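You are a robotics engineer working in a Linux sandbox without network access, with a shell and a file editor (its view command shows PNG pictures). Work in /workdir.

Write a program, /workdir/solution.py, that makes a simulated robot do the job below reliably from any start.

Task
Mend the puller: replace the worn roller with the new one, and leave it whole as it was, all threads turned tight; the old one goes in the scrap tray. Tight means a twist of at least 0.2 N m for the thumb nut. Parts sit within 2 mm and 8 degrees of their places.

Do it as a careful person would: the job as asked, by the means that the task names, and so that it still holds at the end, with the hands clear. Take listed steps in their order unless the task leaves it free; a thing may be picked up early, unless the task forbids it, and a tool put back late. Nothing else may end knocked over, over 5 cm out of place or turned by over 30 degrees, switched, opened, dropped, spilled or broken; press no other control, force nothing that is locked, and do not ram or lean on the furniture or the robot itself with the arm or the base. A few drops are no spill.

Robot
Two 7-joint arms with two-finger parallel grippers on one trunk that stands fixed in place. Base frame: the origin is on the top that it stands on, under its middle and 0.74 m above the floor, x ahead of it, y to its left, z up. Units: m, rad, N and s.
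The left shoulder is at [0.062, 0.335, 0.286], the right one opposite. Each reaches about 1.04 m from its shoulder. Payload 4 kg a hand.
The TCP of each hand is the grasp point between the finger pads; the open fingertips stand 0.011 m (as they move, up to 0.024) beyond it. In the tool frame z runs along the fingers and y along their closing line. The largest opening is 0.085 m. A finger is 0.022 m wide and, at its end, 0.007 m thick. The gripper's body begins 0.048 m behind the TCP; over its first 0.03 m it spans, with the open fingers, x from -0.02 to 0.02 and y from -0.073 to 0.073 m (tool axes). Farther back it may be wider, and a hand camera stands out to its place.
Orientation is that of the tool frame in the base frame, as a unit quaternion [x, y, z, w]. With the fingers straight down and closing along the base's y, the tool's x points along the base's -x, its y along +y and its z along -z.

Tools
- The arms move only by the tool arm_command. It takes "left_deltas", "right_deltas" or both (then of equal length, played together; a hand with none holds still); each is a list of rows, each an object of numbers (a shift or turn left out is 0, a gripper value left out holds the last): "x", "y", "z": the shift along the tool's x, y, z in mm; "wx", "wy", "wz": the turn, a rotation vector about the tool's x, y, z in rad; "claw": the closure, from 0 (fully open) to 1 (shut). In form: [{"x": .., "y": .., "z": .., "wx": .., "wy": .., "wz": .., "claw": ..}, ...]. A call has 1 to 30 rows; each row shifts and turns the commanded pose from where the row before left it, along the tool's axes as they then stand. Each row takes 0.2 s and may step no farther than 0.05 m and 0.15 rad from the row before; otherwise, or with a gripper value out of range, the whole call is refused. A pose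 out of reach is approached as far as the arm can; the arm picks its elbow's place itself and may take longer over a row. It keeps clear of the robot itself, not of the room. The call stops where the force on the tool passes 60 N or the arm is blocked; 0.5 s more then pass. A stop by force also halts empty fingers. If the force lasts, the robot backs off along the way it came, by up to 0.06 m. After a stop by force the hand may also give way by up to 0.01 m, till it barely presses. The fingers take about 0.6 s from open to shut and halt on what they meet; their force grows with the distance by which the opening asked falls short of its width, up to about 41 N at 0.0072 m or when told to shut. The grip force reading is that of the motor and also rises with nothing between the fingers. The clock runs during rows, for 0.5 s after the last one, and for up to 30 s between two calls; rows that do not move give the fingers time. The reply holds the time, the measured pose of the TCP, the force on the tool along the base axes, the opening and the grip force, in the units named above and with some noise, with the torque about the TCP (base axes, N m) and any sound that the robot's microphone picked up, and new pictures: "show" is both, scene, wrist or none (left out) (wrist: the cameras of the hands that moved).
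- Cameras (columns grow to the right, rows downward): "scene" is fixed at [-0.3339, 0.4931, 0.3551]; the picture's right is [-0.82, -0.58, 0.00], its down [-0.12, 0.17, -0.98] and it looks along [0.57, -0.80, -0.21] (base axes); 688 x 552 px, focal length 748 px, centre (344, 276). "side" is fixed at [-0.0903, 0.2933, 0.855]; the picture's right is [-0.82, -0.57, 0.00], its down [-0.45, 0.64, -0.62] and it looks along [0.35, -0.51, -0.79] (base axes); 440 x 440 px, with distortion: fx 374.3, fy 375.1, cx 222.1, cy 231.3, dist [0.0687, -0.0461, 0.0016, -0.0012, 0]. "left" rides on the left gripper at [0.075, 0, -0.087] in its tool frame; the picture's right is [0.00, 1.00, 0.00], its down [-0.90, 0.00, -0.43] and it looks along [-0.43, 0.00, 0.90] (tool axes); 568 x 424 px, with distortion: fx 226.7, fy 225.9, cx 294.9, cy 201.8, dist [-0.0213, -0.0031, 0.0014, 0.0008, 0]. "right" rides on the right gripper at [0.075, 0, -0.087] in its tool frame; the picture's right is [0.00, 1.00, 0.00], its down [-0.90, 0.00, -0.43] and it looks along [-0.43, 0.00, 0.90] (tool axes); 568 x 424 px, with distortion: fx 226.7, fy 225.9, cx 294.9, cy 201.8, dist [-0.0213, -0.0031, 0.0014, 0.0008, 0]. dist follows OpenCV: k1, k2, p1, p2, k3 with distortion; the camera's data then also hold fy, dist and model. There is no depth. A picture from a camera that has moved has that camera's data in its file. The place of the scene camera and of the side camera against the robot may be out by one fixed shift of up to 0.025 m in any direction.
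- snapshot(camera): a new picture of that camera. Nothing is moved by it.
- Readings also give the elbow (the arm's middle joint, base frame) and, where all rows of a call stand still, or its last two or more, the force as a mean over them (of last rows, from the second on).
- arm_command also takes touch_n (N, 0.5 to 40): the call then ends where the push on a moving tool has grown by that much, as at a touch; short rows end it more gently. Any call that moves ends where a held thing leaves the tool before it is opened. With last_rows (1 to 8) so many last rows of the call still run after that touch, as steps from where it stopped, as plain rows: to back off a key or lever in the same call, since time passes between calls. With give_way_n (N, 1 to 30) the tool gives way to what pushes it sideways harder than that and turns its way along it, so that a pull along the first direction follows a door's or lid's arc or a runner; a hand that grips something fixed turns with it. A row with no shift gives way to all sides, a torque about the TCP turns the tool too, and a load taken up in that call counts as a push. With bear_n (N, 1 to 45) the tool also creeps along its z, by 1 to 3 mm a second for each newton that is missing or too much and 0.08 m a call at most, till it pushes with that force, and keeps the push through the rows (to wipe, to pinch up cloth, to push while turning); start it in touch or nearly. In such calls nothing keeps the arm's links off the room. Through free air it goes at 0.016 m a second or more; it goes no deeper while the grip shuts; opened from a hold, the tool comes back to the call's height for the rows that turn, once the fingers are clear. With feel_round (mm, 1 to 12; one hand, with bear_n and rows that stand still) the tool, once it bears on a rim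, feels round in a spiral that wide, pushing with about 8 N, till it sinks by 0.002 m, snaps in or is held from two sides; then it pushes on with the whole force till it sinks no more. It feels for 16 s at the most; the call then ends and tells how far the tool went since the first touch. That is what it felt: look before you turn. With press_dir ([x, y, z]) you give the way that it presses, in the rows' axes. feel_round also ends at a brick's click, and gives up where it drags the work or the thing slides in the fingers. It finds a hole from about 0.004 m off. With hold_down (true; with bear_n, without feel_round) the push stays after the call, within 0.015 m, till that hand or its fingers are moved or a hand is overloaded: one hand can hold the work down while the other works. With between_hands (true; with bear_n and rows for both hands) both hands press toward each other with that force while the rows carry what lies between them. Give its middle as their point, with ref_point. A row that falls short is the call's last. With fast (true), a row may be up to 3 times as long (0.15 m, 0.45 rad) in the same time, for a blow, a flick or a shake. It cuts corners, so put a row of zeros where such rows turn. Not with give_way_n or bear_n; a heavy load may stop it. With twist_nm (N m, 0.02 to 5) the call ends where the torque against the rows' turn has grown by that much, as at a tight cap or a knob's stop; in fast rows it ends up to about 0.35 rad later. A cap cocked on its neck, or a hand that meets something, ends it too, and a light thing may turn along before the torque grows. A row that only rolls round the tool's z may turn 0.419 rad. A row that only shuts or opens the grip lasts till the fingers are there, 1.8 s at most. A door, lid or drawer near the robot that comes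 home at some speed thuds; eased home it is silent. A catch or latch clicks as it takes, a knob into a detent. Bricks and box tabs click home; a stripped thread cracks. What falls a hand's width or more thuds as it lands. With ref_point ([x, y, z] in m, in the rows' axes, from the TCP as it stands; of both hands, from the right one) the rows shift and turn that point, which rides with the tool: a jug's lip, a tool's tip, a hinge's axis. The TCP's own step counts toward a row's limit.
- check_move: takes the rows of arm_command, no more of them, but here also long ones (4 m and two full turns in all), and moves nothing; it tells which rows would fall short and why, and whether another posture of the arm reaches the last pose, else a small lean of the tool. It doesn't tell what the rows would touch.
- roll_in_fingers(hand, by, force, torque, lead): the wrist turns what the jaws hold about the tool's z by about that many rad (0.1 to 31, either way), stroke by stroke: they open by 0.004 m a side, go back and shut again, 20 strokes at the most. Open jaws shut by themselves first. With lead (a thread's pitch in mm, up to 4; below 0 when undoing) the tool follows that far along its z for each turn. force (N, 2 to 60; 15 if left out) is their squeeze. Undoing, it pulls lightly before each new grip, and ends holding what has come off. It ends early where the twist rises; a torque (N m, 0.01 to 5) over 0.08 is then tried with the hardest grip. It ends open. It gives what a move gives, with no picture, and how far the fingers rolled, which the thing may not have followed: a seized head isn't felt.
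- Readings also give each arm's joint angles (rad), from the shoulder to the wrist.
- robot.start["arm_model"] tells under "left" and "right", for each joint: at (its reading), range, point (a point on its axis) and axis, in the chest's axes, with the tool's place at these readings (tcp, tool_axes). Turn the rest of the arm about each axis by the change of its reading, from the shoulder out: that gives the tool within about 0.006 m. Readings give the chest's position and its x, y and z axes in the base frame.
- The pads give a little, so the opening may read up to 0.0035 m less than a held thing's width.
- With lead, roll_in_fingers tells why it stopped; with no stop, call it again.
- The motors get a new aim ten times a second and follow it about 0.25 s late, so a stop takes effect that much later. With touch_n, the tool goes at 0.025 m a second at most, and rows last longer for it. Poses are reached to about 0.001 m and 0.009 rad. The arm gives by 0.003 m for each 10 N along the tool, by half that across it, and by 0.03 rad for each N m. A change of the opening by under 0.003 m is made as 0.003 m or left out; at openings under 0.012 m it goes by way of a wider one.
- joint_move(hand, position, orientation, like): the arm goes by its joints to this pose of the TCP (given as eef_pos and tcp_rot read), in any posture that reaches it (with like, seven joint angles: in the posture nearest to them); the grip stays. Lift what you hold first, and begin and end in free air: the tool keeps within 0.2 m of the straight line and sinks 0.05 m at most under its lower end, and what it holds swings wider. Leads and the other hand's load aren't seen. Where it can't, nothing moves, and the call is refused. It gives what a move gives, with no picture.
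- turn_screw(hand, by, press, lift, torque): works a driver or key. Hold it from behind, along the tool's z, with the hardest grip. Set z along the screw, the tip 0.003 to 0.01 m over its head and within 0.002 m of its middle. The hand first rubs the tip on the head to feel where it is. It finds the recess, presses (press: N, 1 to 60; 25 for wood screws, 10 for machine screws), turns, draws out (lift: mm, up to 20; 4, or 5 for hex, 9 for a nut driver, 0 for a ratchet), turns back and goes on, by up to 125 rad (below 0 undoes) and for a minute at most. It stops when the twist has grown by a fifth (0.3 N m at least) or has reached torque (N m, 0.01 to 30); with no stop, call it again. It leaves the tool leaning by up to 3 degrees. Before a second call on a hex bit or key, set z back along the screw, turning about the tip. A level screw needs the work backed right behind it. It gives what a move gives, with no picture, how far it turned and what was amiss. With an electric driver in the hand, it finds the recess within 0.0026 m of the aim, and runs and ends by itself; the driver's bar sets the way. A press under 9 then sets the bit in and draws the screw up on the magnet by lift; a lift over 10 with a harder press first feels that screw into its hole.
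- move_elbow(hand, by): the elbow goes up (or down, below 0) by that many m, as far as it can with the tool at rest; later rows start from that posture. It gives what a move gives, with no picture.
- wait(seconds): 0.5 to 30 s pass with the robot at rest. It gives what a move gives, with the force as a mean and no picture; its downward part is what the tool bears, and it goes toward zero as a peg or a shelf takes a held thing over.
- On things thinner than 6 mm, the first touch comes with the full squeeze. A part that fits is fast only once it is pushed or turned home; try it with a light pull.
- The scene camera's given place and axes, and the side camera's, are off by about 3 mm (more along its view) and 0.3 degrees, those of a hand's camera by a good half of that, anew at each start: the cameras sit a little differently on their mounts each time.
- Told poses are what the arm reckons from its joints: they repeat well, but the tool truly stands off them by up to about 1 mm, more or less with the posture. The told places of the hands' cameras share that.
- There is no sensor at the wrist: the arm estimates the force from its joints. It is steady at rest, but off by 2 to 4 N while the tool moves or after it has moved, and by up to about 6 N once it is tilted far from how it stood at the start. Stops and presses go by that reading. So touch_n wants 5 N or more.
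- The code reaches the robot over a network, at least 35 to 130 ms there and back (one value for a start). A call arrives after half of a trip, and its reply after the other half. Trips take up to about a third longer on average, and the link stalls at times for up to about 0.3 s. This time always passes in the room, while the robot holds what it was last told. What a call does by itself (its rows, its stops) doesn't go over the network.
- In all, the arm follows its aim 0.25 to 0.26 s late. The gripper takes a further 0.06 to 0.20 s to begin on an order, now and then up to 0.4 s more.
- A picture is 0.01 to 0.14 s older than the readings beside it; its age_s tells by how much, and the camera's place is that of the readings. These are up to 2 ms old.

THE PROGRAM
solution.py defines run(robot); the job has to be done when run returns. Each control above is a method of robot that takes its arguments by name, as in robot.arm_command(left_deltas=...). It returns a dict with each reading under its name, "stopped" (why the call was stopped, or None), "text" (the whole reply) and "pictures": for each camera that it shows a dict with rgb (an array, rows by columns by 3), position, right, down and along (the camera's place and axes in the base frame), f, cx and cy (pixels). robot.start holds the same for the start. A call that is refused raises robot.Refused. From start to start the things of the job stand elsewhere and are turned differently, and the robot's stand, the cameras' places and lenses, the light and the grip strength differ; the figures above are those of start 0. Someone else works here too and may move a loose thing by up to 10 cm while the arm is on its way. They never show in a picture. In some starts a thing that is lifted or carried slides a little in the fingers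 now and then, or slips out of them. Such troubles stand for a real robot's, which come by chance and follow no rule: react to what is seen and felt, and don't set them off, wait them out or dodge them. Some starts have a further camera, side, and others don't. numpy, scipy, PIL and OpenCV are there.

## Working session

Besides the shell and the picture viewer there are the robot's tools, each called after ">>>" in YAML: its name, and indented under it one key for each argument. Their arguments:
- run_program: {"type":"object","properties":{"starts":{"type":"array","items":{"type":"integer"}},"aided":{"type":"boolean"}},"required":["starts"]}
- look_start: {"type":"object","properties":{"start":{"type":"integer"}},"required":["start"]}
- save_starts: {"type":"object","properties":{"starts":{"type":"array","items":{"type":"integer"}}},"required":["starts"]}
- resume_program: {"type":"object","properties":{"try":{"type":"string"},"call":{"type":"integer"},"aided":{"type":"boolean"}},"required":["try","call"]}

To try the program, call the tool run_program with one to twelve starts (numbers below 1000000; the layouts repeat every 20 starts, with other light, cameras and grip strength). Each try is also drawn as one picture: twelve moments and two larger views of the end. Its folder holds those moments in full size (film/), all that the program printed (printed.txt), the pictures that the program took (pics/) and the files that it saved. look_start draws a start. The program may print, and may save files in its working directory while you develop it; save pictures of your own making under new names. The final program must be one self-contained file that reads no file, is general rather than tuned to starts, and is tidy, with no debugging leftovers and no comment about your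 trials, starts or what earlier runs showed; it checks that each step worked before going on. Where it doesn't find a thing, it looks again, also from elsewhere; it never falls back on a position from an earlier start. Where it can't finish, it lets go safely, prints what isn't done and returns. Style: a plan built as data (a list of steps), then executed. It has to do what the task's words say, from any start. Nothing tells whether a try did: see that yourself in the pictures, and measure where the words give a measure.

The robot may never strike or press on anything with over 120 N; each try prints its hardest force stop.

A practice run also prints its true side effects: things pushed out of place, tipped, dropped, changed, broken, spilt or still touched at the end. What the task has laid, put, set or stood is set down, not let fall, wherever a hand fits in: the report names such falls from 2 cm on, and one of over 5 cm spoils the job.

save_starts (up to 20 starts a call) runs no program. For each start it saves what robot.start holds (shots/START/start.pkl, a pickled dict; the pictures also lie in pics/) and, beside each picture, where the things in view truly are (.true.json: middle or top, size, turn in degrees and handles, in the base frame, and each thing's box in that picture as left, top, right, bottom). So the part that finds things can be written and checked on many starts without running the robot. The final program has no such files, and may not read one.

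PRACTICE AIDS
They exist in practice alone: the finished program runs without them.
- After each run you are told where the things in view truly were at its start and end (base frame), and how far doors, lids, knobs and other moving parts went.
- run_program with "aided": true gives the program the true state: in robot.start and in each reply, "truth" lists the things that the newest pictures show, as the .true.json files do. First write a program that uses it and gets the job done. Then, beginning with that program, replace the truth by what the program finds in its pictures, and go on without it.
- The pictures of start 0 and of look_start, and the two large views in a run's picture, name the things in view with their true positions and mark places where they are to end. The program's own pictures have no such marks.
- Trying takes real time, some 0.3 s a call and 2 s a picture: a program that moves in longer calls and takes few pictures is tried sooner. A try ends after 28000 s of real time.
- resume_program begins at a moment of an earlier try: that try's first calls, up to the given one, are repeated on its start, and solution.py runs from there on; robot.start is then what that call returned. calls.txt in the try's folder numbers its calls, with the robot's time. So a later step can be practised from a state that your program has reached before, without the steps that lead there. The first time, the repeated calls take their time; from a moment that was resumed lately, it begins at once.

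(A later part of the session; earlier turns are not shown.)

```bash
cd /workdir; cat src/d_job.py
```

```text
# ---------------------------------------------------------------- the job

SURVEY_SPOTS = [(0.30, -0.20), (0.24, -0.02), (0.24, 0.17)]
FURTHER_SPOTS = [(0.42, 0.05), (0.44, -0.16), (0.36, -0.36), (0.14, 0.04), (0.14, -0.10)]
SURVEY_HEIGHT, CLEAR_HEIGHT, HOVER = 0.33, 0.14, 0.055
SLACK = 0.014       # the fingers open this much wider than a part
HOME_YAW = -np.pi / 2
YAWS = HOME_YAW + np.radians(np.arange(-240, 136, 15))
LEANS = np.radians(np.arange(-40, 41, 5))
NUDGES = [(0, 0), (0.001, 0), (-0.001, 0), (0, 0.001), (0, -0.001)]
TIGHT = 0.25        # N m; more than is asked, as the wrist's reading is rough


@dataclass
class Hold:
    """How a part sits in the hand: its top and its axes in the tool's frame, and the pose it was taken with."""
    name: str
    top: np.ndarray
    axes: np.ndarray
    turn: float     # the hand's yaw less the part's heading
    lean: float

    @property
    def foot(self):
        return self.top + KINDS[self.name].foot @ self.axes.T

    def place(self, pose):
        return Place(pose[:3] + tool_axes(pose) @ self.top, pose[3] - self.turn)

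    def poses(self, spots, floor, yaws, leans):
        """The poses that stand the part on floor with its middle over spots."""
        poses = np.stack(np.broadcast_arrays(spots[..., 0], spots[..., 1], floor, yaws, leans), -1).astype(float)
        foot = self.foot @ tool_axes(poses).swapaxes(-1, -2)
        poses[..., :2] -= foot[..., :2].mean(-2)
        poses[..., 2] -= foot[..., 2].min(-1)
        return poses


class Job:
    def __init__(self, robot):
        self.arm, self.idle_arm = Arm(robot, "right"), Arm(robot, "left")
        self.bench = Bench(self.arm.shoulder, self.idle_arm.shoulder)
        self.places = self.bench.places
        self.mount = np.zeros(6)
        self.hold = None
        self.seated = set()
        self.reserved = {}

    # ---- the steps of the plan

    def make_room(self):
        """Raise both hands, put the left one aside and unfold the right arm."""
        for arm, pose in ((self.idle_arm, [0.40, 0.45, 0.42, 0.9, 0]), (self.arm, [0.30, -0.20, 0.38, HOME_YAW, 0])):
            arm.push(arm.pose + UP * (0.42 - arm.pose[2]))
            arm.restart()
            arm.unfold(np.array(pose))

    def survey(self):
        """Look over the table from above: find the puller, the new roller, the tray and the bare places."""
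        views, found = [], {}
        wanted = {"gear cover": 0.075, "new roller": NEW_ROLLER.height, "scrap tray": TRAY.height}
        for number, spot in enumerate(SURVEY_SPOTS + FURTHER_SPOTS, 1):
            self.arm.move(np.array([*spot, SURVEY_HEIGHT, HOME_YAW, 0]))
            views.append(self.arm.view(self.mount))
            self.bench.bare |= views[-1].bare_table(self.bench.points)
            if number < len(SURVEY_SPOTS):
                continue
            area = self.bench.enclosed()
            for (name, top), view in product(wanted.items(), views):
                seen = match(view, KINDS[name], np.array([0.27, -0.05, top]), 0.38,
                             lambda points: self.bench.at(area, points), headings_of(KINDS[name], 0.002), 0.002)
                found[name] = max(found.get(name, seen), seen, key=lambda result: result[0])
            views = []
            if min(score for score, _ in found.values()) > 0.4:
                break
        else:
            raise Trouble("not seen: " + ", ".join(name for name, (score, _) in found.items() if score <= 0.4))
        self.places.update({name: place for name, (_, place) in found.items()})
        cover = self.places["gear cover"]
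        self.bench.puller = Place(cover.top * [1, 1, 0], cover.heading)

    def measure_puller(self):
        """Look at the puller with the hand turned three ways, which gives its place and the camera's mount."""
        bench, views, sightings = self.bench, [], []
        for turn, along, height in ((0, 0, 0.19), (0, -0.04, 0.125), (-1, 0, 0.125), (-2, 0.04, 0.125), (0, 0, 0.125)):
            pose = np.array([*bench.on_puller(0, along, height), self.puller_yaw() + turn * np.pi / 2, 0])
            if not views:
                self.arm.move(pose + UP * (SURVEY_HEIGHT - height))
            self.arm.move(pose)
            views.append(self.arm.view(self.mount))
            headings = bench.puller.heading + np.radians(np.arange(-6, 6.1, 1.5))
            score, place = match(views[-1], COVER, bench.on_puller(0, 0, 0.075), 0.02, anywhere, headings, 0.001)
            sightings += [(*place.top[:2], place.heading)] if score > 0.3 else []
        if len(sightings) < 3:
            raise Trouble("the gear cover does not show from near")
        edges, start = whole_puller_edges(), np.mean(sightings, axis=0)

        def scene(numbers):
            return [(view.mounted(numbers[3:]), placed(edges, [*numbers[:2], 0], turned(numbers[2]))) for view in views]

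        fits = [fit(scene, [*start + [0, 0, flip], *np.zeros(6)], [0.01, 0.01, 0.05] + [0.002] * 3 + [0.003] * 3,
                    (7, 5, 3, 2, 1.5, 1.5)) for flip in (0, np.pi)]
        numbers, share = max(fits, key=lambda result: result[1])
        if share < 0.6:
            raise Trouble("the puller does not look as it should")
        bench.puller, self.mount = Place(np.array([*numbers[:2], 0]), numbers[2]), numbers[3:]
        self.seated = set(PARTS) - {"new roller"}
        self.places.update({name: self.seat(name) for name in self.seated})
        bench.map_strangers()

    def reserve_room(self, name):
        """Keep a place on the table free for a large part, before the small ones take up the room."""
        top = np.array([0, 0, fingertip(KINDS[name].width) - KINDS[name].depth])
        hold = Hold(name, top, tool_axes([0, 0, 0, HOME_YAW, 0]).T, HOME_YAW, 0.0)
        self.reserved[name] = KINDS[name].block(hold.place(self.first_open(self.parking_poses(hold))), 0.004)

    def unscrew(self, name):
        """Turn a thumb nut off its thread, half a turn at a stroke, till a light pull lifts it."""
        arm, place = self.arm, self.places[name]
        self.reach_round(name, self.puller_yaw() - 0.75 * np.pi)
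        for _ in range(30):
            rise = min(THREAD_PITCH / 2, self.loose_nut_top(name) - place.top[2])
            arm.roll(np.pi, opening=0, after=rise)
            self.check_grip(name)
            place.top[2] += rise
            if rise < THREAD_PITCH / 2 and self.nut_is_free():
                self.take_hold(name)
                return
            arm.roll(-np.pi, opening=NUT.width + 0.01)
        raise Trouble(f"the {name} does not come off")

    def take_off(self, name):
        self.fetch(name)
        self.set_aside()

    def scrap(self, name):
        """Stand a part in the middle of the scrap tray."""
        if name in self.seated:
            self.look_for("scrap tray")
        self.fetch(name)
        for _ in range(4):
            tray = self.places["scrap tray"]
            yaws, leans = np.array(list(product(YAWS, LEANS))).T
            poses = self.hold.poses(tray.top, TRAY_FLOOR, yaws, leans)
            pose = self.first_open(self.ranked(poses, hand_balls(KINDS[name].width + SLACK), ["scrap tray"]))
            self.travel(pose + UP * 0.09)
            if not self.locate(self.arm.view(self.mount), "scrap tray"):
                self.search("scrap tray")
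            if np.linalg.norm(self.places["scrap tray"].top - tray.top) < 0.006:
                break
        else:
            raise Trouble("the scrap tray does not stay put")
        self.travel(pose + UP * 0.03)
        self.set_down(pose, Place(np.array([*tray.top[:2], TRAY_FLOOR + KINDS[name].height])))

    def put_on(self, name):
        """Thread a part onto its shaft or studs and lower it onto its seat."""
        arm, kind, seat = self.arm, KINDS[name], self.seat(name)
        if kind is NUT:
            seat.top[2] = self.loose_nut_top(name)
        self.fetch(name)
        if self.hold.lean:
            self.set_aside()
            self.fetch(name)
        entry = SHAFT_TOP if PARTS[name][1] in (WHEEL_SHAFT, ROLLER_SHAFT) else STUD_TOP
        for nudge in NUDGES:
            self.travel(self.over_seat(seat, entry + 0.008))
            self.check_hold()
            shift = np.array([*arm.axes[:2, :2] @ nudge, 0, 0, 0])
            self.carry(self.over_seat(seat, entry + 0.003) + shift, 0.004)
            arm.push(self.over_seat(seat, entry - 0.005) + shift, 0.002)
            self.check_grip(name)
            if arm.tcp[2] - arm.pose[2] < 0.0025:
                break
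            arm.push(self.over_seat(seat, entry + 0.008) + shift, 0.004)
        else:
            self.regrip("does not go on")
        if not kind.round:
            self.check_hold(adopt=False)
        self.set_down(self.over_seat(seat, seat.top[2] - kind.height), seat, on_puller=True)

    def screw_tight(self, name):
        """Run a thumb nut down its thread, half a turn at a stroke, and tighten it."""
        arm, place, seat_top = self.arm, self.places[name], self.seat(name).top[2]
        self.reach_round(name, self.puller_yaw() + 0.25 * np.pi)
        engaged = place.top[2] < self.loose_nut_top(name)
        for _ in range(30):
            press = 0 if engaged else 0.002
            fall = min(THREAD_PITCH / 2, place.top[2] - seat_top)
            start = arm.pose.copy()
            resisted = arm.roll(-np.pi, opening=0, before=-press, after=press - fall, twist_nm=0.25)
            self.check_grip(name)
            engaged = engaged or not self.nut_is_free()
            place.top[2] -= fall * engaged
            if resisted and self.tighten(start):
                self.places[name] = self.seat(name)
                self.let_go(name)
                return
            arm.roll(start[3] - arm.pose[3], opening=NUT.width + 0.01)
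            if resisted or not engaged:
                arm.move(start - UP * fall * engaged)
        raise Trouble(f"the {name} does not get tight")

    def withdraw(self):
        self.travel(np.array([*SURVEY_SPOTS[1], SURVEY_HEIGHT, HOME_YAW, 0]))

    # ---- when a step fails

    def back_off(self):
        """Get the hand clear of the work; a part that is no longer in it counts as lying below it."""
        arm = self.arm
        if self.hold and abs(arm.opening - KINDS[self.hold.name].width) > 0.004:
            kind = KINDS[self.hold.name]
            self.places[self.hold.name] = Place(np.array([*arm.tcp[:2], kind.height]), arm.pose[3] - self.hold.turn)
            self.hold = None
        if not self.hold:
            arm.fingers(arm.opening + 0.01)
        if arm.pose[2] < CLEAR_HEIGHT:
            arm.push(arm.pose + UP * (CLEAR_HEIGHT - arm.pose[2]), 0.012)

    def give_up(self):
        """Put down what is in the hand, on the table or else right where it is, and leave the table."""
        for move in (self.set_aside, self.lower_and_open, self.withdraw):
            try:
                if self.hold or (move == self.withdraw and self.bench.gap is not None):
                    move()
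            except Trouble as trouble:
                print(f"While letting go: {trouble}")

    def lower_and_open(self):
        self.arm.push(self.arm.pose - UP * self.foot_height(), 0.004, touch_n=8)
        self.hold = None
        self.back_off()

    # ---- the puller

    def seat(self, name):
        _, along, top = PARTS[name]
        return Place(self.bench.on_puller(0, along, top), self.bench.puller.heading)

    def loose_nut_top(self, name):
        return self.seat(name).top[2] + THREAD_LENGTH

    def puller_yaw(self):
        """The yaw at which the fingers close across the puller."""
        return HOME_YAW + wrapped(2 * self.bench.puller.heading) / 2

    def over_seat(self, seat, floor):
        """The pose that has the held part over its seat with its foot at the height of floor."""
        yaw = self.puller_yaw()
        if not KINDS[self.hold.name].round:
            yaw = HOME_YAW - 0.5 + wrapped(seat.heading + self.hold.turn - HOME_YAW + 0.5)
        return self.hold.poses(seat.top, floor, yaw, 0)

    def nut_is_free(self):
        """Pull lightly at the nut in the fingers: it follows only if it is off its thread."""
        arm, pose, height = self.arm, self.arm.pose.copy(), self.arm.tcp[2]
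        arm.push(pose + UP * 0.0035, 0.002)
        followed = arm.tcp[2] - height
        arm.push(pose, 0.002)
        return followed > 0.0022

    def tighten(self, start):
        """Grip the nut anew and turn on slowly till the fingers slip. Tells whether the twist showed it tight."""
        arm = self.arm
        arm.roll(start[3] - arm.pose[3], opening=NUT.width + 0.01)
        arm.move(start)
        twists = []
        for number in range(13):
            arm.roll(-0.08, opening=0 if number == 4 else None, rate=0.05)
            twists.append(arm.twist)
        free, gripped = np.mean(twists[1:4]), np.array(twists[4:-1])
        return (gripped[1:] + gripped[:-1]).max() / 2 - free > TIGHT

    # ---- finding things

    def locate(self, view, name, span=0.012):
        """Measure a thing near where it is thought to be. Tells whether it is there."""
        kind, place = KINDS[name], self.places[name]
        headings = [0.0] if kind.round else place.heading + np.radians(np.arange(-9, 9.1, 1.5))
        score, seen = match(view, kind, place.top, span, anywhere, headings, 0.001)
        if score < 0.35:
            return False

        def scene(numbers):
            return [(view, placed(kind.edges, [*numbers[:2], place.top[2]], turned(numbers[2])))]

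        fits = [fit(scene, [*seen.top[:2], seen.heading + flip], [0.003, 0.003, 1e-6 if kind.round else 0.05],
                    blur=kind.blur) for flip in ((0,) if kind.round else (0, np.pi))]
        (x, y, heading), share = max(fits, key=lambda result: result[1])
        if share < 0.3:
            return False
        self.places[name] = Place(np.array([x, y, place.top[2]]), heading)
        return True

    def look_from_above(self, spot, height):
        yaws, leans = np.array(list(product(YAWS, LEANS))).T
        poses = np.stack(np.broadcast_arrays(*spot[:2], height, yaws, leans), -1)
        self.travel(self.first_open(self.ranked(poses, self.balls(), rise=0), rise=0))
        return self.arm.view(self.mount)

    def look_for(self, name):
        if not self.locate(self.look_from_above(self.places[name].top, CLEAR_HEIGHT), name):
            self.search(name)

    def search(self, name):
        """Look for a thing that is not where it was, from above that place and from round about it."""
        kind, bench = KINDS[name], self.bench
        last = self.places.pop(name)
        others = bench.blocks()

        def allowed(points):
            return (bench.at(bench.gap, points) > 0) & (bench.beside(others, points).min(-1) > 0)

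        self.places[name] = last
        for x, y, height in [(0, 0, 0.24), (0, 0.1, 0.2), (0, -0.1, 0.2), (-0.1, 0, 0.2), (0.1, 0, 0.2), (0, 0.1, 0.33)]:
            try:
                view = self.look_from_above(last.top + [x, y, 0], height)
            except Trouble:
                continue
            step = 0.0012 if kind.round else 0.002
            score, place = match(view, kind, np.array([*last.top[:2] + [x, y], kind.height]), 0.2, allowed,
                                 headings_of(kind, step), step)
            if score > 0.5:
                self.places[name] = place
                self.seated.discard(name)
                return
        raise Trouble(f"the {name} is nowhere to be seen")

    # ---- getting about

    def balls(self):
        """The hand as it is now, with what it holds."""
        balls = hand_balls(self.arm.opening)
        if self.hold:
            balls = np.vstack([balls, np.pad(self.hold.foot, ((0, 0), (0, 1)))])
        return balls

    def way_to(self, pose):
        """A free way to a pose: level and as low as may be, straight or else by way of the puller; or None."""
        start, balls = self.arm.pose, self.balls()
        if np.linalg.norm((pose - start) * [1, 1, 0, 0.1, 0.3]) < 0.006:
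            return [pose]
        hub = self.bench.on_puller(0.035, 0, 0)
        heights = np.arange(min(start[2], pose[2]), 0.36, 0.01)
        heights = sorted([start[2], pose[2], *heights], key=lambda z: abs(z - start[2]) + abs(z - pose[2]) - z / 99)
        for height, corners in product(heights, ([start, pose], [start, [*hub, *start[3:]], [*hub, *pose[3:]], pose])):
            corners = np.array(corners)
            corners[:, 2] = height
            poses = np.concatenate([np.linspace(a, b, int(np.linalg.norm((b - a) * [1, 1, 0, 0.1, 0.3]) / 0.008) + 2)
                                    for a, b in zip(corners, corners[1:])])
            if self.arm.reaches(poses[1:]).all():
                room = self.bench.room(poses, balls)
                if room.min() > np.clip(min(room[0], room[-1]) - 0.001, 0.004 + 0.008 * (height < 0.12), 0.012):
                    return [*corners, pose]
        return None

    def travel(self, pose):
        way = self.way_to(pose)
        if way is None:
            raise Trouble("there is no free way for the hand")
        for waypoint in way:
            if abs(waypoint - self.arm.pose).max() > 0.0003:
                self.carry(waypoint)

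    def carry(self, pose, step=0.04):
        self.arm.move(pose, step)
        if self.hold:
            self.check_grip(self.hold.name)

    def ranked(self, poses, balls, without=(), costs=0.0, rise=HOVER):
        """Those poses that are in reach and leave room for the hand, the ones with most room and least lean first."""
        costs = costs + 0.05 * abs(poses[:, 3] - HOME_YAW) + abs(poses[:, 4]) + 0.3 * (poses[:, 4] != 0)
        reached = self.arm.reaches(poses) & self.arm.reaches(poses + UP * rise)
        poses, costs = poses[reached], costs[reached]
        room = self.bench.room(poses, balls, without) if len(poses) else costs
        order = np.argsort(costs + 40 * (0.010 - room).clip(0) + 200 * (0.004 - room).clip(0))
        return poses[order[room[order] > 0]]

    def first_open(self, poses, rise=HOVER):
        """The first of poses that the arm can get over and go down to."""
        for _ in range(15):
            if not len(poses):
                break
            way = self.way_to(poses[0] + UP * rise)
            if way is not None and self.arm.can_follow(way + [poses[0]]):
                return poses[0]
            poses = poses[np.linalg.norm((poses - poses[0]) * [1, 1, 0, 0.06, 0.2], axis=1) > 0.025]
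        raise Trouble("there is no room for the hand")

    # ---- taking and putting

    def grasps(self, name, yaws, leans):
        """The poses that have the fingers round a part where it is."""
        kind, top = KINDS[name], self.places[name].top
        depth = np.minimum(kind.depth, kind.height - 0.0015 - 0.011 * abs(np.sin(leans)))
        poses = np.stack(np.broadcast_arrays(top[0], top[1], top[2] - depth / 2, yaws, leans), -1).astype(float)
        ahead = depth / 2 / np.cos(leans) - fingertip(kind.width)
        poses[..., :3] += tool_axes(poses)[..., 2] * np.asarray(ahead)[..., None]
        return poses

    def reach_round(self, name, yaw):
        """Bring the open fingers round a part that is on the puller."""
        pose = self.grasps(name, yaw, 0.0)
        self.arm.fingers(KINDS[name].width + SLACK)
        self.travel(pose + UP * (0.105 + fingertip(KINDS[name].width) - pose[2]))
        self.descend(pose)

    def descend(self, pose):
        self.arm.move(pose, 0.01, touch_n=10)

    def fetch(self, name):
        """Have a part in the hand, clear of the table and the puller."""
        arm, kind = self.arm, KINDS[name]
        if not self.hold:
            if name in self.seated:
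                self.reach_round(name, self.puller_yaw())
            else:
                self.reach_round_loose(name)
            arm.fingers(0)
            self.check_grip(name)
            self.take_hold(name)
        foot = self.foot_height()
        clear = STUD_TOP + 0.013 if foot > BASE_TOP / 2 else 0.015
        if foot < clear:
            self.carry(arm.pose + UP * (clear - foot), 0.01)

    def reach_round_loose(self, name):
        """Bring the open fingers round a part on the table, as seen from right over it."""
        arm, kind = self.arm, KINDS[name]
        arm.fingers(kind.width + SLACK)
        for _ in range(5):
            before = self.places[name]
            across = before.heading + np.pi * np.arange(-3.5, 3)
            yaws, leans = np.array(list(product(YAWS if kind.round else across, LEANS))).T
            pose = self.first_open(self.ranked(self.grasps(name, yaws, leans), hand_balls(kind.width + SLACK), [name]))
            self.travel(pose + UP * HOVER)
            if not self.locate(arm.view(self.mount), name):
                self.search(name)
            turn = 0 if kind.round else wrapped(2 * (self.places[name].heading - before.heading)) / 2
            if np.linalg.norm(self.places[name].top - before.top) < 0.003 and abs(turn) < 0.05:
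                pose = self.grasps(name, pose[3] + turn, pose[4])
                arm.move(pose + UP * (kind.depth + 0.008))
                self.descend(pose)
                return
        raise Trouble(f"the {name} does not stay put")

    def foot_height(self):
        return (self.arm.pose[:3] + self.hold.foot @ self.arm.axes.T)[:, 2].min()

    def take_hold(self, name):
        arm, place = self.arm, self.places.pop(name)
        top = (place.top - arm.tcp) @ arm.axes * [1, 0, 1]
        turn = arm.pose[3] - place.heading
        lean = arm.pose[4] if abs(arm.pose[4]) > 0.03 else 0.0
        self.hold = Hold(name, top, tool_axes([0, 0, 0, turn, lean]).T, turn, lean)
        self.seated.discard(name)

    def check_grip(self, name):
        if abs(self.arm.opening - KINDS[name].width) > 0.004:
            raise Trouble(f"the {name} is not between the fingers")

    def check_hold(self, adopt=True):
        """See whether the part still sits in the fingers as it was taken; if not, take it anew."""
        hold, kind, view = self.hold, KINDS[self.hold.name], self.arm.view(self.mount)

        def scene(numbers):
            axes = Rotation.from_rotvec([0, *numbers[3:]]).as_matrix() @ hold.axes
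            return [(view, placed(placed(kind.edges, hold.top + numbers[:3], axes), view.tcp, view.tool))]

        doubt = [0.003, 0.0005, 1e-6, 1e-6, 1e-6] if kind.round else [0.003, 0.0005, 0.0005, 0.05, 0.01]
        numbers, share = fit(scene, np.zeros(5), doubt, (5, 3, 2, 1.5), kind.blur)
        if abs(numbers[0]) > 0.0015 or abs(numbers[3]) > 0.035 or share < 0.25:
            self.regrip("has slid in the fingers")

    def regrip(self, why):
        name = self.hold.name
        self.fetch(name)
        self.set_aside()
        raise Trouble(f"the {name} {why}")

    def parking_poses(self, hold):
        """The poses that stand a held part on a bare place with room round it, the best ones first."""
        kind, bench = KINDS[hold.name], self.bench
        spots = bench.points[::3, ::3][bench.bare[::3, ::3] & (bench.gap[::3, ::3] > 0.04)]
        spots = spots[(np.linalg.norm(spots[:, :2] - self.arm.shoulder[:2], axis=1) < 0.67) & (spots[:, 0] > 0)]
        taken = [*bench.blocks(), *(block for name, block in self.reserved.items() if name != hold.name)]
        if "new roller" in self.places:
            taken.append(NEW_ROLLER.block(self.places["new roller"], 0.012))
        clearance = np.minimum(bench.beside(np.array(taken), bench.points).min(-1), bench.gap + 0.008)
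        choices = []
        for yaw in HOME_YAW + np.radians([0, -45, -90, 45] if kind.round else np.arange(-150, 91, 15)):
            outline = spots[:, None] + kind.foot @ turned(yaw - hold.turn).T
            margin = bench.at(clearance, outline).min(-1)
            free = (margin > 0.018) & (bench.at(bench.bare, outline).mean(-1) > 0.7)
            far = np.linalg.norm(spots[free] - bench.on_puller(0.035, 0, 0), axis=1)
            choices.append(np.column_stack([hold.poses(spots[free], 0, yaw, hold.lean), far]))
        choices = np.concatenate(choices)
        choices = choices[self.arm.reaches(choices[:, :5] * [1, 1, 1, 1, 0])]
        return self.ranked(choices[:, :5], hand_balls(kind.width + SLACK), costs=choices[:, 5])

    def set_aside(self):
        """Stand the held part on the table."""
        hold = self.hold
        pose = self.first_open(self.parking_poses(hold), rise=0.035)
        self.travel(pose + UP * 0.035)
        self.set_down(pose, hold.place(pose))
        self.reserved.pop(hold.name, None)

    def set_down(self, pose, place, on_puller=False):
        """Lower the held part till it stands, let go of it and see that it is in its place."""
        arm, name = self.arm, self.hold.name
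        arm.push(pose - UP * 0.001, 0.004, touch_n=10)
        self.check_grip(name)
        if arm.tcp[2] - pose[2] > (0.0025 if on_puller else 0.012):
            if on_puller:
                self.regrip("does not go down to its seat")
            raise Trouble(f"something is in the way of the {name}")
        self.hold, self.places[name] = None, place
        if on_puller:
            self.seated.add(name)
        self.let_go(name)

    def let_go(self, name):
        """Open the fingers, draw back and see that the part stays in its place."""
        arm, place = self.arm, self.places[name]
        arm.fingers(KINDS[name].width + SLACK)
        arm.move(arm.pose + UP * HOVER, 0.02)
        there = self.locate(arm.view(self.mount), name)
        if name in self.seated:
            self.places[name] = place


def anywhere(points):
    return True


def headings_of(kind, step):
    """The headings to try in a search with pixels of that size."""
    return [0.0] if kind.round else np.arange(-np.pi / 2, np.pi / 2, 2 * step / kind.radius)


def run(robot):
    job = Job(robot)
    for number, (action, *things) in enumerate(PLAN):
        for _ in range(ATTEMPTS):
            try:
                getattr(job, action)(*things)
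                break
            except Trouble as trouble:
                print(f"{action}: {trouble}")
                job.back_off()
        else:
            job.give_up()
            print("Not done:", "; ".join(" ".join(step) for step in PLAN[number:]))
            return
    print("The puller is mended and the worn roller is in the scrap tray.")
```

```bash
cd /workdir; cat src/z_dev.py; cat build.py; cat ed.py; cat pic.py; cat t_seat.py; ls runs
```

```text
# ================= development hook (not part of the final program)
import pickle as _pk, time as _tm, traceback as _tb, os as _os
np.set_printoptions(suppress=True, linewidth=220, precision=1)
_LOG = []; _NOTES = open('notes.txt', 'w'); _T = [0.0]
def _note(*a):
    print(f'[{len(_LOG)} t{_T[0]:.0f}]', *a, file=_NOTES, flush=True)
class _Rec:
    def __init__(s, robot, old=None, upto=0):
        s.r = robot; s.Refused = robot.Refused; s.old = old; s.upto = upto; s.truth = {}
        s.start = old['start'] if old else robot.start
    def __getattr__(s, name):
        def f(**kw):
            i = len(_LOG)
            if i < s.upto:
                n, k, rep = s.old['log'][i]
                if n != name: _note('REPLAY MISMATCH', i, n, name)
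                _LOG.append((n, k, rep)); rep = _unpack(rep)
            else:
                try: rep = getattr(s.r, name)(**kw)
                except s.Refused as e:
                    _note('REFUSED', name, e); _LOG.append((name, kw, {'refused': str(e)})); raise
                _LOG.append((name, kw, _pack(rep)))
            if 'refused' in rep: raise s.Refused(rep['refused'])
            _T[0] = rep.get('t', _T[0])
            if rep.get('stopped'): _note('   STOP', rep['stopped'][:150], np.array(rep.get('right_eef_pos', 0)) * 1000)
            odd = [l for l in rep['text'].split('\n') if not l.startswith(('left_', 'right_', 'chest', 't:', 'right joints', 'left joints', 'every row', 'stopped'))]
            if odd: _note('   TEXT', ' | '.join(odd)[:250])
            return rep
        return f
def _pack(rep):
    rep = dict(rep); rep['pictures'] = {c: dict(p, rgb=cv2.imencode('.png', p['rgb'])[1]) for c, p in rep.get('pictures', {}).items()}; return rep
def _unpack(rep):
    rep = dict(rep); rep['pictures'] = {c: dict(p, rgb=cv2.imdecode(p['rgb'], 1)) for c, p in rep.get('pictures', {}).items()}; return rep
def _wrap(owner, name, say):
    g = globals() if owner is None else None
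    f = g[name] if g else getattr(owner, name)
    def w(*a, **k):
        r = f(*a, **k); say(r, *a, **k); return r
    if g: g[name] = w
    else: setattr(owner, name, w)
def _truth(job, name):
    key = {'new roller': 'roller'}.get(name, name.replace('left ', '').replace('right ', ''))
    ts = [t for t in job.arm.reply.get('truth') or [] if t['name'] == key]
    if not ts: return ''
    p = job.places[name].top if name in job.places else job.arm.tcp
    t = min(ts, key=lambda t: np.linalg.norm(np.array(t['centre'][:2]) - p[:2]))
    return f"truth {np.array(t['centre']) * 1000} yaw {t['yaw']} tilt {t['tilt']}"
_wrap(None, 'match', lambda r, v, kind, *a: _note('   match %.2f' % r[0], r[1] and (r[1].top * 1000, round(float(np.degrees(r[1].heading)), 1))))
_wrap(None, 'fit', lambda r, *a, **k: _note('   fit %.2f' % r[1], r[0] * 1000))
_wrap(Job, 'locate', lambda r, job, v, name, *a, **k: _note('  locate', name, r, job.places[name].top * 1000, _truth(job, name)))
_wrap(Job, 'first_open', lambda r, job, poses, **k: _note('  best', r[:3] * 1000, np.degrees(r[3:]), 'of', len(poses)))
_wrap(Job, 'take_hold', lambda r, job, name: _note('  hold', name, job.hold.top * 1000, 'op', job.arm.opening, 'grip', job.arm.reply['right_grasp_force']))
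_wrap(Job, 'nut_is_free', lambda r, job: _note('  free', r, (np.diff([_LOG[i][2]['right_eef_pos'][2] for i in (-3, -2, -1)]) * 1000), [_LOG[i][2]['right_force'][2] for i in (-3, -2, -1)]))
_wrap(Arm, 'roll', lambda r, arm, angle, **k: arm.opening < 0.03 and abs(angle) > 1 and _note('  roll %.2f' % angle, (arm.tcp - arm.aim) * 1000, 'F', arm.reply['right_force'], 'Mz', arm.twist, [(t['centre'][2], t['yaw']) for t in arm.reply.get('truth') or [] if t['name'] == 'thumb nut' and np.linalg.norm(t['centre'][:2] - arm.tcp[:2]) < 0.01]))
_wrap(Arm, 'push', lambda r, arm, pose, step=0.04, **k: step < 0.005 and _note('  push', pose[:3] * 1000, 'off', (arm.tcp - pose[:3]) * 1000, 'F', arm.reply['right_force']))
_wrap(Job, 'tighten', lambda r, job, start: _note('  tighten', r, [l[2]['right_moment'][2] for l in _LOG[-13:]]))
def _steps():
    for name in {s[0] for s in PLAN}:
        def mk(name, f):
            def w(job, *a):
                _note('STEP', name, *a)
                try: return f(job, *a)
                except Trouble as e: _note('TROUBLE', e); raise
            return w
        setattr(Job, name, mk(name, getattr(Job, name)))
_steps()
_run = run
def run(robot):
    old = _pk.load(open(REPLAY[0], 'rb')) if REPLAY else None
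    rec = _Rec(robot, old, REPLAY[1] if REPLAY else 0)
    try: _run(rec)
    except Exception: _note(_tb.format_exc()); raise
    finally: _pk.dump({'start': rec.start, 'log': _LOG}, open('log.pkl', 'wb'))
import sys,glob
main=''.join(open(f).read() for f in sorted(glob.glob('/workdir/src/[a-y]_*.py')))
open('/workdir/main.py','w').write(main)
if sys.argv[1]=='final': open('/workdir/solution.py','w').write(main)
else:
    rep=None if len(sys.argv)<3 else (f'/workdir/runs/{sys.argv[2]}/log.pkl',int(sys.argv[3]))
    open('/workdir/solution.py','w').write(main+f'\nREPLAY={rep!r}\n'+open('/workdir/src/z_dev.py').read())
def sub(f,a,b):
    f='/workdir/src/'+f; s=open(f).read(); assert s.count(a)==1,(f,a,s.count(a)); open(f,'w').write(s.replace(a,b))
def between(f,a,b,new):
    f='/workdir/src/'+f; s=open(f).read(); assert s.count(a)==1,(f,a,s.count(a)); i=s.index(a); j=s.index(b,i+1); open(f,'w').write(s[:i]+new+s[j:])
A,B,C,D,Z='a_shapes.py','b_vision.py','c_arm.py','d_job.py','z_dev.py'
import pickle,cv2,numpy as np,sys
def load(d): return pickle.load(open(f'/workdir/runs/{d}/log.pkl','rb'))
def rgb(rep): return cv2.imdecode(rep['pictures']['right']['rgb'],1)
if __name__=='__main__':
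    ims=[]
    for a in sys.argv[2:]:
        d,ns=a.split(':'); log=load(d)['log']
        for n in ns.split(','):
            n=int(n)
            while not log[n-1][2].get('pictures'): n+=1
            im=rgb(log[n-1][2])[:,:,::-1].copy(); cv2.putText(im,f'{d} {n}',(4,14),0,0.5,(255,0,255)); ims.append(im)
    c=int(sys.argv[1])
    while len(ims)%c: ims.append(ims[0]*0)
    cv2.imwrite('/workdir/v/pic.png',np.vstack([np.hstack(ims[i:i+c]) for i in range(0,len(ims),c)]))
import re,glob,pickle,numpy as np,sys
from scipy.spatial.transform import Rotation as R
for d in sorted(glob.glob('runs/014_start*')+['runs/012_start5']):
    L=open(d+'/notes.txt').read().split('\n'); log=pickle.load(open(d+'/log.pkl','rb'))['log']; name=None
    cal=[l for l in L if ' fit ' in l][0]
    print(d,cal[cal.index('fit'):])
    for i,l in enumerate(L):
        m=re.search(r'STEP put_on (.*)',l)
        if m: name=m.group(1)
        if 'STEP' in l and not m: name=None
        m=re.match(r'\[(\d+) .*push \[ *(\S+) +(\S+) +(\S+) *\] off \[ *(\S+) +(\S+) +(\S+) *\]',l)
        if m and name in('bearing plate','gear cover') and 60<float(m.group(4))<95:
            n=int(m.group(1)); rep=log[n-1][2]; f=[x for x in L[max(0,i-3):i] if ' fit ' in x][-1]
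            q=R.from_quat(log[n-2][2]['right_tcp_rot']).as_matrix()
            print('  ',name[:5],'above %5.1f'%float(m.group(7)),'tcp',np.round(np.array(rep['right_eef_pos'])*1000,1),'yaw %.2f'%np.degrees(np.arctan2(-q[0,1],q[1,1])),'tilt',np.degrees(q[:2,2]).round(2),f[f.index('fit'):],rep['right_force'],rep['right_moment'])
002_start5
003_start5
004_start5
005_start5
006_start5
007_start5
008_start5
009_start20
009_start21
009_start22
009_start23
010_start24
010_start25
010_start26
010_start27
010_start28
010_start29
010_start30
010_start31
010_start32
010_start34
010_start35
010_start36
011_start0
012_start0
012_start15
012_start5
012_start8
013_start15
014_start40
014_start41
014_start46
014_start48
014_start50
014_start51
014_start53
014_start55
014_start56
014_start57
014_start58
014_start59
```

```bash
cd /workdir; cat mock.py; cat kin.py; cat t_el.py; ls runs/014_start57 runs/014_start57/pics | head -50; sed -n 225,262p runs/014_start57/calls.txt | cut -c1-260
```

```text
"""Planning-only mock: poses are integrated, perception is replaced by the truth."""
import pickle,sys,time,numpy as np,main as M,drawb
from scipy.spatial.transform import Rotation as Rot
ST=pickle.load(open('shots/0/start.pkl','rb'))
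class Robot:
    class Refused(Exception): pass
    def __init__(s):
        s.start=ST; s.p=np.array([0.24,0.0,0.15]); s.R=M.tool_axes([0,0,0,M.HOME_YAW,0]); s.op=0.085; s.job=None; s.trace=[]
    def rep(s,**k):
        return dict(right_eef_pos=s.p.tolist(),right_tcp_rot=Rot.from_matrix(s.R).as_quat(),right_opening=s.op,right_moment=[0,0,0],right_force=[0,0,0],stopped=None,text='ok',**k)
    def arm_command(s,right_deltas,**k):
        assert len(right_deltas)<=30
        for r in right_deltas:
            s.p=s.p+s.R@np.array([r.get(a,0) for a in 'xyz'])/1000; s.R=s.R@Rot.from_rotvec([r.get(a,0) for a in ('wx','wy','wz')]).as_matrix()
            if 'claw' in r: s.op=0.0853*(1-r['claw']) if r['claw']<1 else M.KINDS[s.name].width
            s.trace.append(s.p.copy())
        return s.rep()
    def check_move(s,right_deltas):
        p,R=s.p.copy(),s.R.copy()
        for r in right_deltas:
            p=p+R@np.array([r.get(a,0) for a in 'xyz'])/1000; R=R@Rot.from_rotvec([r.get(a,0) for a in ('wx','wy','wz')]).as_matrix()
            if np.hypot(*(p[:2]-[0.062,0.335]))<0.125 or np.hypot(*((p+R@[0.075,0,0])[:2]-[0.062,0.335]))<0.095: return dict(text='short')
        return dict(text='ok')
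def job_for(v):
    r=Robot(); job=M.Job(r); job.arm.read(r.rep()); job.arm.restart(); b=job.bench; b.bare=v['bare'].copy(); t=v['truth']
    b.puller=M.Place(np.array([*t['gear cover']['centre'][:2],0]),0)
    b.places['new roller']=M.Place(np.array([*t['roller']['centre'][:2],0.03]))
    b.places['scrap tray']=M.Place(np.array([*t['scrap tray']['centre'][:2],0.028]),np.radians(t['scrap tray']['yaw']+90))
    job.seated=set(M.PARTS)-{'new roller'}; b.places.update({n:job.seat(n) for n in job.seated}); b.map_strangers()
    r.p=b.on_puller(0,0,0.125); job.arm.read(r.rep()); job.arm.restart()
    job.arm.view=lambda m:None; job.locate=lambda *a,**k:True; job.check_hold=lambda **k:None
    return r,job
def play(k,v):
    r,job=job_for(v); im=None; t0=time.time(); info=[]
    fo=job.first_open
    def f(poses,**kw):
        p=fo(poses,**kw); info.append((r.name,len(poses),np.degrees(p[3:]).round().tolist())); return p
    job.first_open=f
    for action,*things in M.PLAN[3:]:
        if action in('unscrew','screw_tight','check_puller'): continue
        r.name=things[0] if things else None
        if action=='scrap': im=drawb.draw(job.bench,str(k)); n=len(info)
        try: getattr(job,action)(*things)
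        except M.Trouble as e:
            print(k,'FAIL',action,things,e); return im if im is not None else drawb.draw(job.bench,str(k)+' FAIL')
    print(k,'ok %.0fs'%(time.time()-t0),'choices',[i[1] for i in info[:10]],'roller',[i[2] for i in info if 'roller' in (i[0] or '')],'zmax %.2f'%max(p[2] for p in r.trace[:-12]))
    return im
if __name__=='__main__':
    B=pickle.load(open('benches.pkl','rb')); ks=[int(a) for a in sys.argv[1:]] or sorted(B)
    drawb.sheet([play(k,B[k]) for k in ks],'v/parked.png')
import numpy as np,pickle
from scipy.spatial.transform import Rotation as Rot
np.set_printoptions(suppress=True,linewidth=200,precision=3)
def fk(m,q,chest=np.array([0,0,0.2858])):
    R=np.eye(3);t=np.zeros(3);pts=[];axs=[]
    for a,p,ax,qi in zip(m['at'],m['point'],m['axis'],q):
        p=R@np.array(p)+t; ax=R@np.array(ax); ax/=np.linalg.norm(ax)
        pts.append(p+chest);axs.append(ax)
        Q=Rot.from_rotvec(ax*(qi-a)).as_matrix()
        R=Q@R; t=Q@(t-p)+p
    return R@np.array(m['tcp'])+t+chest, R@np.array(m['tool_axes']).T, np.array(pts),np.array(axs)
if __name__=='__main__':
  for s in range(20):
    d=pickle.load(open(f'shots/{s}/start.pkl','rb'))
    print(s,np.array(d['left_joint angles']),np.array(d['right_joint angles']),np.array(d['right_elbow']))
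  for h in ('left','right'):
    m=d['arm_model'][h]
    p,R,pts,axs=fk(m,np.zeros(7)); print(h,p,'\n',R,'\n',np.c_[pts,axs]*1000)
import pickle,glob,numpy as np,cv2,sys
ims=[]
for d in sorted(glob.glob(sys.argv[1])):
    log=pickle.load(open(d+'/log.pkl','rb'))['log']
    im=np.full((220,640,3),255,np.uint8); pts=[]
    for n,k,r in log:
        if 'right_elbow' not in r: continue
        q=r['right_joint angles']; x=int(r['t']/2)
        for v,c in ((q[2],(0,0,255)),(q[4],(0,160,0)),((r['right_elbow'][2]-0.6)*10,(255,0,0))): cv2.circle(im,(x,int(110-v*45)),1,c)
        if r['stopped'] and 'torque' in r['stopped']: cv2.line(im,(x,200),(x,220),(0,0,0))
    cv2.line(im,(0,110),(640,110),(180,180,180)); cv2.putText(im,d[5:],(4,14),0,0.5,(0,0,0)); ims.append(im)
while len(ims)%2: ims.append(ims[0]*0)
cv2.imwrite('v/el.png',np.vstack([np.hstack(ims[i:i+2]) for i in range(0,len(ims),2)]))
runs/014_start57:
calls.txt
film
film.png
log.pkl
notes.txt
pics
printed.txt
solution.py

runs/014_start57/pics:
000_left.json
000_left.png
000_right.json
000_right.png
000_scene.json
000_scene.png
000_side.json
000_side.png
007_right.json
007_right.png
009_right.json
009_right.png
012_right.json
012_right.png
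016_right.json
016_right.png
018_right.json
018_right.png
021_right.json
021_right.png
023_right.json
023_right.png
026_right.json
026_right.png
081_right.json
081_right.png
129_right.json
129_right.png
143_right.json
143_right.png
157_right.json
157_right.png
171_right.json
171_right.png
185_right.json
185_right.png
199_right.json
199_right.png
213_right.json
225 436.9 s arm_command
226 437.6 s arm_command
227 438.9 s arm_command
228 440.0 s arm_command
229 441.7 s arm_command
230 442.6 s arm_command
231 444.0 s arm_command
232 445.1 s arm_command
233 445.9 s arm_command
234 446.6 s arm_command
235 447.6 s arm_command
236 449.2 s arm_command
237 449.9 s arm_command
238 451.4 s arm_command
239 452.5 s arm_command
240 453.2 s check_move
241 454.3 s arm_command
242 455.4 s arm_command
243 458.0 s arm_command
244 459.1 s arm_command
245 460.3 s arm_command
246 461.0 s arm_command
247 462.2 s arm_command
248 463.9 s arm_command
249 465.1 s arm_command
250 465.1 s check_move
251 466.0 s arm_command
252 466.8 s arm_command
253 468.1 s arm_command
254 469.2 s arm_command
255 470.8 s arm_command
256 471.8 s arm_command
257 473.0 s arm_command
258 474.2 s arm_command
259 474.9 s arm_command
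260 475.7 s arm_command
261 476.7 s arm_command
262 478.2 s arm_command
```

```bash
cd /workdir; grep -n "STEP put_on bearing" -A60 runs/014_start57/notes.txt | cut -c1-220 | head -130
```

```text
146:[220 t433] STEP put_on bearing plate
147-[222 t434]   best [106.9 106.3  23.2] [-90.2   0. ] of 11
148-[226 t438]    match 0.88 (array([106.9, 106.3,   8. ]), -0.2)
149-[226 t438]    fit 0.84 [106.9 106.3  -4.5]
150-[226 t438]    fit 0.77 [ 106.8  106.3 3138.4]
151-[226 t438]   locate bearing plate True [106.9 106.3   8. ] truth [107. 107.   4.] yaw -90.0 tilt 0
152-[229 t442]   hold bearing plate [ 0.1  0.  15.1] op 0.044 grip 48.8
153-[234 t447]    fit 0.85 [ 0.2  0.2 -0.2 -5.5  2.5]
154-[235 t448]   push [190.4  25.  114.6] off [-0.3  0.  -0. ] F [-0.1, -1.3, 1.1]
155-[236 t449]   push [190.4  25.  106.6] off [-0.3 -0.3  0.1] F [0.8, -0.6, 0.2]
156-[237 t450]    fit 0.89 [ 0.3  0.1 -0.4 -2.6  1.4]
157-[238 t451]    STOP stopped in row 4 (right hand): the force on the tool changed by as much as was asked; the commanded pose now lies on the row's line, as far along as t [190.5  25.1  98.9]
158-[238 t451]   push [190.4  25.   67.1] off [ 0.1  0.1 31.8] F [0.6, -1.3, 1.9]
159-[240 t452]   best [107.  106.9  23.1] [-90.   0.] of 2121
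160-[243 t458]   push [107.  106.9  22.1] off [0.7 0.9 1.1] F [0.3, -1.5, 4.9]
161-[246 t461]    match 0.91 (array([108., 108.,   8.]), -0.0)
162-[246 t461]    fit 0.88 [107.7 107.9  -3.9]
163-[246 t461]    fit 0.71 [ 107.5  107.9 3138.4]
164-[246 t461]   locate bearing plate True [107.7 107.9   8. ] truth [107. 109.   4.] yaw -90.0 tilt 0
165-[246 t461] TROUBLE the bearing plate does not go down to its seat
166:[248 t464] STEP put_on bearing plate
167-[250 t465]   best [107.7 107.9  23.2] [-90.2   0. ] of 11
168-[252 t467]    match 0.89 (array([107.7, 107.9,   8. ]), -0.2)
169-[252 t467]    fit 0.85 [107.6 107.7  -2.4]
170-[252 t467]    fit 0.72 [ 107.5  107.7 3140.8]
171-[252 t467]   locate bearing plate True [107.6 107.7   8. ] truth [107. 109.   4.] yaw -90.0 tilt 0
172-[255 t471]   hold bearing plate [-0.2 -0.  15.6] op 0.044 grip 49.0
173-[260 t476]    fit 0.87 [ 0.6  0.2 -0.4 -6.4  2.2]
174-[261 t477]   push [190.4  25.4 115.1] off [0.1 0.2 0.2] F [0.4, -0.8, 1.0]
175-[262 t478]   push [190.4  25.4 107.1] off [ 0.  -0.2 -0.3] F [0.4, -1.9, 1.0]
176-[263 t479]    fit 0.86 [ 0.7  0.1 -0.5 -3.3  0.9]
177-[264 t480]    STOP stopped in row 5 (right hand): the force on the tool changed by as much as was asked; the commanded pose now lies on the row's line, as far along as t [190.3  25.1  99.2]
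178-[264 t480]   push [190.4  25.4  67.6] off [-0.1 -0.3 31.6] F [-0.1, -2.2, 1.1]
179-[266 t482]   best [107.  107.2  23.6] [-90.   0.] of 2139
180-[269 t487]   push [107.  107.2  22.6] off [0.6 0.8 0.7] F [1.8, -1.5, 3.3]
181-[272 t490]    match 0.89 (array([108., 108.,   8.]), 0.0)
182-[272 t490]    fit 0.84 [107.9 108.   -4.4]
183-[272 t490]    fit 0.77 [ 107.9  108.  3138.7]
184-[272 t490]   locate bearing plate True [107.9 108.    8. ] truth [107. 109.   4.] yaw -90.0 tilt 0
185-[272 t490] TROUBLE the bearing plate does not go down to its seat
186:[274 t493] STEP put_on bearing plate
187-[276 t494]   best [107.9 108.   23.2] [-90.3   0. ] of 11
188-[278 t496]    match 0.90 (array([107.9, 108. ,   8. ]), -0.3)
189-[278 t496]    fit 0.85 [107.8 108.3  -2.8]
190-[278 t496]    fit 0.78 [ 107.6  108.2 3139.8]
191-[278 t496]   locate bearing plate True [107.8 108.3   8. ] truth [107. 109.   4.] yaw -90.0 tilt 0
192-[281 t500]   hold bearing plate [ 0.3 -0.  15.6] op 0.044 grip 48.9
193-[286 t505]    fit 0.83 [ 0.   0.2 -0.4 -1.5  3.2]
194-[287 t506]   push [190.4  24.9 115.1] off [ 0.   0.1 -0.2] F [-0.6, -1.1, -0.2]
195-[288 t507]   push [190.4  24.9 107.1] off [ 0.5 -0.4 -0.2] F [1.1, -1.6, -0.3]
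196-[289 t508]    fit 0.89 [ 0.   0.1 -0.6 -0.5  3. ]
197-[290 t510]    STOP stopped in row 4 (right hand): the force on the tool changed by as much as was asked; the commanded pose now lies on the row's line, as far along as t [190.4  25.2  98.9]
198-[290 t510]   push [190.4  24.9  67.6] off [ 0.   0.3 31.3] F [0.4, -1.2, 1.3]
199-[292 t511]   best [107.  106.7  23.6] [-90.   0.] of 2143
200-[295 t516]   push [107.  106.7  22.6] off [0.4 0.4 0.7] F [1.6, -0.8, 2.7]
201-[298 t519]    match 0.90 (array([108., 107.,   8.]), 0.0)
202-[298 t519]    fit 0.88 [107.4 107.   -2.1]
203-[298 t519]    fit 0.72 [ 107.2  107.  3140.3]
204-[298 t519]   locate bearing plate True [107.4 107.    8. ] truth [107. 108.   4.] yaw -90.0 tilt 0
205-[298 t519] TROUBLE the bearing plate does not go down to its seat
206:[300 t522] STEP put_on bearing plate
207-[302 t523]   best [107.4 107.   23.2] [-90.1   0. ] of 11
208-[304 t525]    match 0.86 (array([107.4, 107. ,   8. ]), -0.1)
209-[304 t525]    fit 0.90 [107.5 106.9  -1.9]
210-[304 t525]    fit 0.79 [ 107.5  106.9 3140.2]
211-[304 t525]   locate bearing plate True [107.5 106.9   8. ] truth [107. 108.   4.] yaw -90.0 tilt 0
212-[307 t529]   hold bearing plate [-0.3  0.  15.4] op 0.044 grip 48.1
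213-[312 t534]    fit 0.88 [ 0.6  0.2 -0.2 -0.6  2.2]
214-[313 t535]   push [190.4  25.5 114.9] off [ 0.1 -0.5 -0. ] F [-0.7, -0.7, 0.1]
215-[314 t536]   push [190.4  25.5 106.9] off [ 0.  -0.4 -0.2] F [1.2, -1.0, 2.3]
216-[315 t537]    fit 0.89 [ 0.7  0.1 -0.4  0.8  1.6]
217-[316 t539]    STOP stopped in row 5 (right hand): the force on the tool changed by as much as was asked; the commanded pose now lies on the row's line, as far along as t [190.7  25.4  99.1]
218-[316 t539]   push [190.4  25.5  67.4] off [ 0.3 -0.1 31.7] F [-0.1, -2.7, 2.4]
219-[318 t540]   best [107.  107.3  23.4] [-90.   0.] of 2114
220-[321 t545]   push [107.  107.3  22.4] off [-0. -0.  1.] F [1.4, -0.7, 2.2]
221-[324 t548]    match 0.85 (array([107., 107.,   8.]), 0.0)
222-[324 t548]    fit 0.88 [107.1 107.3  -3.5]
223-[324 t548]    fit 0.78 [ 107.1  107.3 3138.8]
224-[324 t548]   locate bearing plate True [107.1 107.3   8. ] truth [107. 108.   4.] yaw -90.0 tilt 0
225-[324 t548] TROUBLE the bearing plate does not go down to its seat
226:[326 t551] STEP put_on bearing plate
227-[328 t552]   best [107.1 107.3  23.2] [-90.2   0. ] of 11
228-[330 t554]    match 0.85 (array([107.1, 107.3,   8. ]), -0.2)
229-[330 t554]    fit 0.83 [107.2 107.3  -4.9]
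230-[330 t554]    fit 0.76 [ 107.1  107.3 3139.1]
231-[330 t554]   locate bearing plate True [107.2 107.3   8. ] truth [107. 108.   4.] yaw -90.0 tilt 0
232-[333 t558]   hold bearing plate [-0.2  0.  15.1] op 0.044 grip 48.4
233-[338 t563]    fit 0.84 [ 0.3  0.2 -0.3  3.2  0.7]
234-[339 t564]   push [190.4  25.3 114.6] off [-0.2 -0.  -0.2] F [1.9, -1.6, 0.7]
235-[340 t565]   push [190.4  25.3 106.6] off [-0.5 -0.3 -0.5] F [0.4, -1.9, 0.3]
236-[341 t566]    fit 0.89 [ 0.4  0.1 -0.3  4.   0.7]
237-[342 t568]    STOP stopped in row 5 (right hand): the force on the tool changed by as much as was asked; the commanded pose now lies on the row's line, as far along as t [190.6  25.3  98.9]
238-[342 t568]   push [190.4  25.3  67.1] off [ 0.2 -0.  31.8] F [0.8, -2.6, 3.1]
239-[344 t569]   best [107.  107.2  23.1] [-90.   0.] of 2120
240-[347 t574]   push [107.  107.2  22.1] off [-0.   0.4  1.4] F [-0.3, -0.9, 1.8]
241-[350 t577]    match 0.87 (array([107., 107.,   8.]), 0.0)
242-[350 t577]    fit 0.91 [107.1 107.5   4.5]
243-[350 t577]    fit 0.77 [ 106.9  107.5 3146.3]
244-[350 t577]   locate bearing plate True [107.1 107.5   8. ] truth [107. 108.   4.] yaw -90.0 tilt 0
245-[350 t577] TROUBLE the bearing plate does not go down to its seat
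246:[352 t580] STEP put_on bearing plate
247-[354 t581]   best [107.1 107.5  23.2] [-89.7   0. ] of 11
248-[356 t582]    match 0.89 (array([107.1, 107.5,   8. ]), 0.3)
249-[356 t582]    fit 0.87 [106.9 107.6   1.4]
250-[356 t582]    fit 0.78 [ 106.9  107.5 3143.7]
251-[356 t582]   locate bearing plate True [106.9 107.6   8. ] truth [107. 108.   4.] yaw -90.0 tilt 0
252-[359 t586]   hold bearing plate [-0.  -0.  14.8] op 0.044 grip 48.3
253-[364 t591]    fit 0.88 [ 0.4  0.2 -0.4  1.5  0.7]
254-[365 t592]   push [190.4  25.2 114.3] off [-0.8  0.2  0.3] F [0.6, -1.5, 0.7]
255-[366 t594]   push [190.4  25.2 106.3] off [ 0.2 -0.2  0. ] F [0.4, -1.5, 1.7]
256-[367 t594]    fit 0.90 [ 0.4  0.1 -0.4  2.1  1.4]
257-[368 t596]    STOP stopped in row 5 (right hand): the force on the tool changed by as much as was asked; the commanded pose now lies on the row's line, as far along as t [190.6  25.2  98.2]
258-[368 t596]   push [190.4  25.2  66.8] off [ 0.2  0.  31.4] F [0.5, -2.1, 2.8]
259-[370 t597]   best [107.  107.   22.8] [-90.   0.] of 2121
260-[373 t603]   push [107.  107.   21.8] off [ 0.3 -0.1  1. ] F [1.3, -0.8, 5.0]
261-[376 t607]    match 0.86 (array([108., 107.,   8.]), 0.0)
262-[376 t607]    fit 0.82 [107.4 107.3   2.3]
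263-[376 t607]    fit 0.75 [ 107.2  107.2 3145.8]
264-[376 t607]   locate bearing plate True [107.4 107.3   8. ] truth [107. 108.   4.] yaw -89.0 tilt 0
265-[376 t607] TROUBLE the bearing plate does not go down to its seat
266:[378 t610] STEP put_on bearing plate
267-[380 t611]   best [107.4 107.3  23.2] [-89.9   0. ] of 11
268-[382 t613]    match 0.89 (array([107.4, 107.3,   8. ]), 0.1)
269-[382 t613]    fit 0.81 [107.1 107.    2.9]
270-[382 t613]    fit 0.76 [ 107.   106.9 3146.2]
271-[382 t613]   locate bearing plate True [107.1 107.    8. ] truth [107. 108.   4.] yaw -89.0 tilt 0
272-[385 t617]   hold bearing plate [ 0.3  0.  15.1] op 0.044 grip 48.4
273-[390 t622]    fit 0.90 [ 0.6  0.2 -0.2 -1.3  2.6]
274-[391 t623]   push [190.4  24.9 114.6] off [-0.5 -0.3 -0. ] F [0.9, -1.0, -0.3]
275-[392 t625]   push [190.4  24.9 106.6] off [-0.1 -0.3 -0.1] F [0.7, -1.6, -0.3]
```

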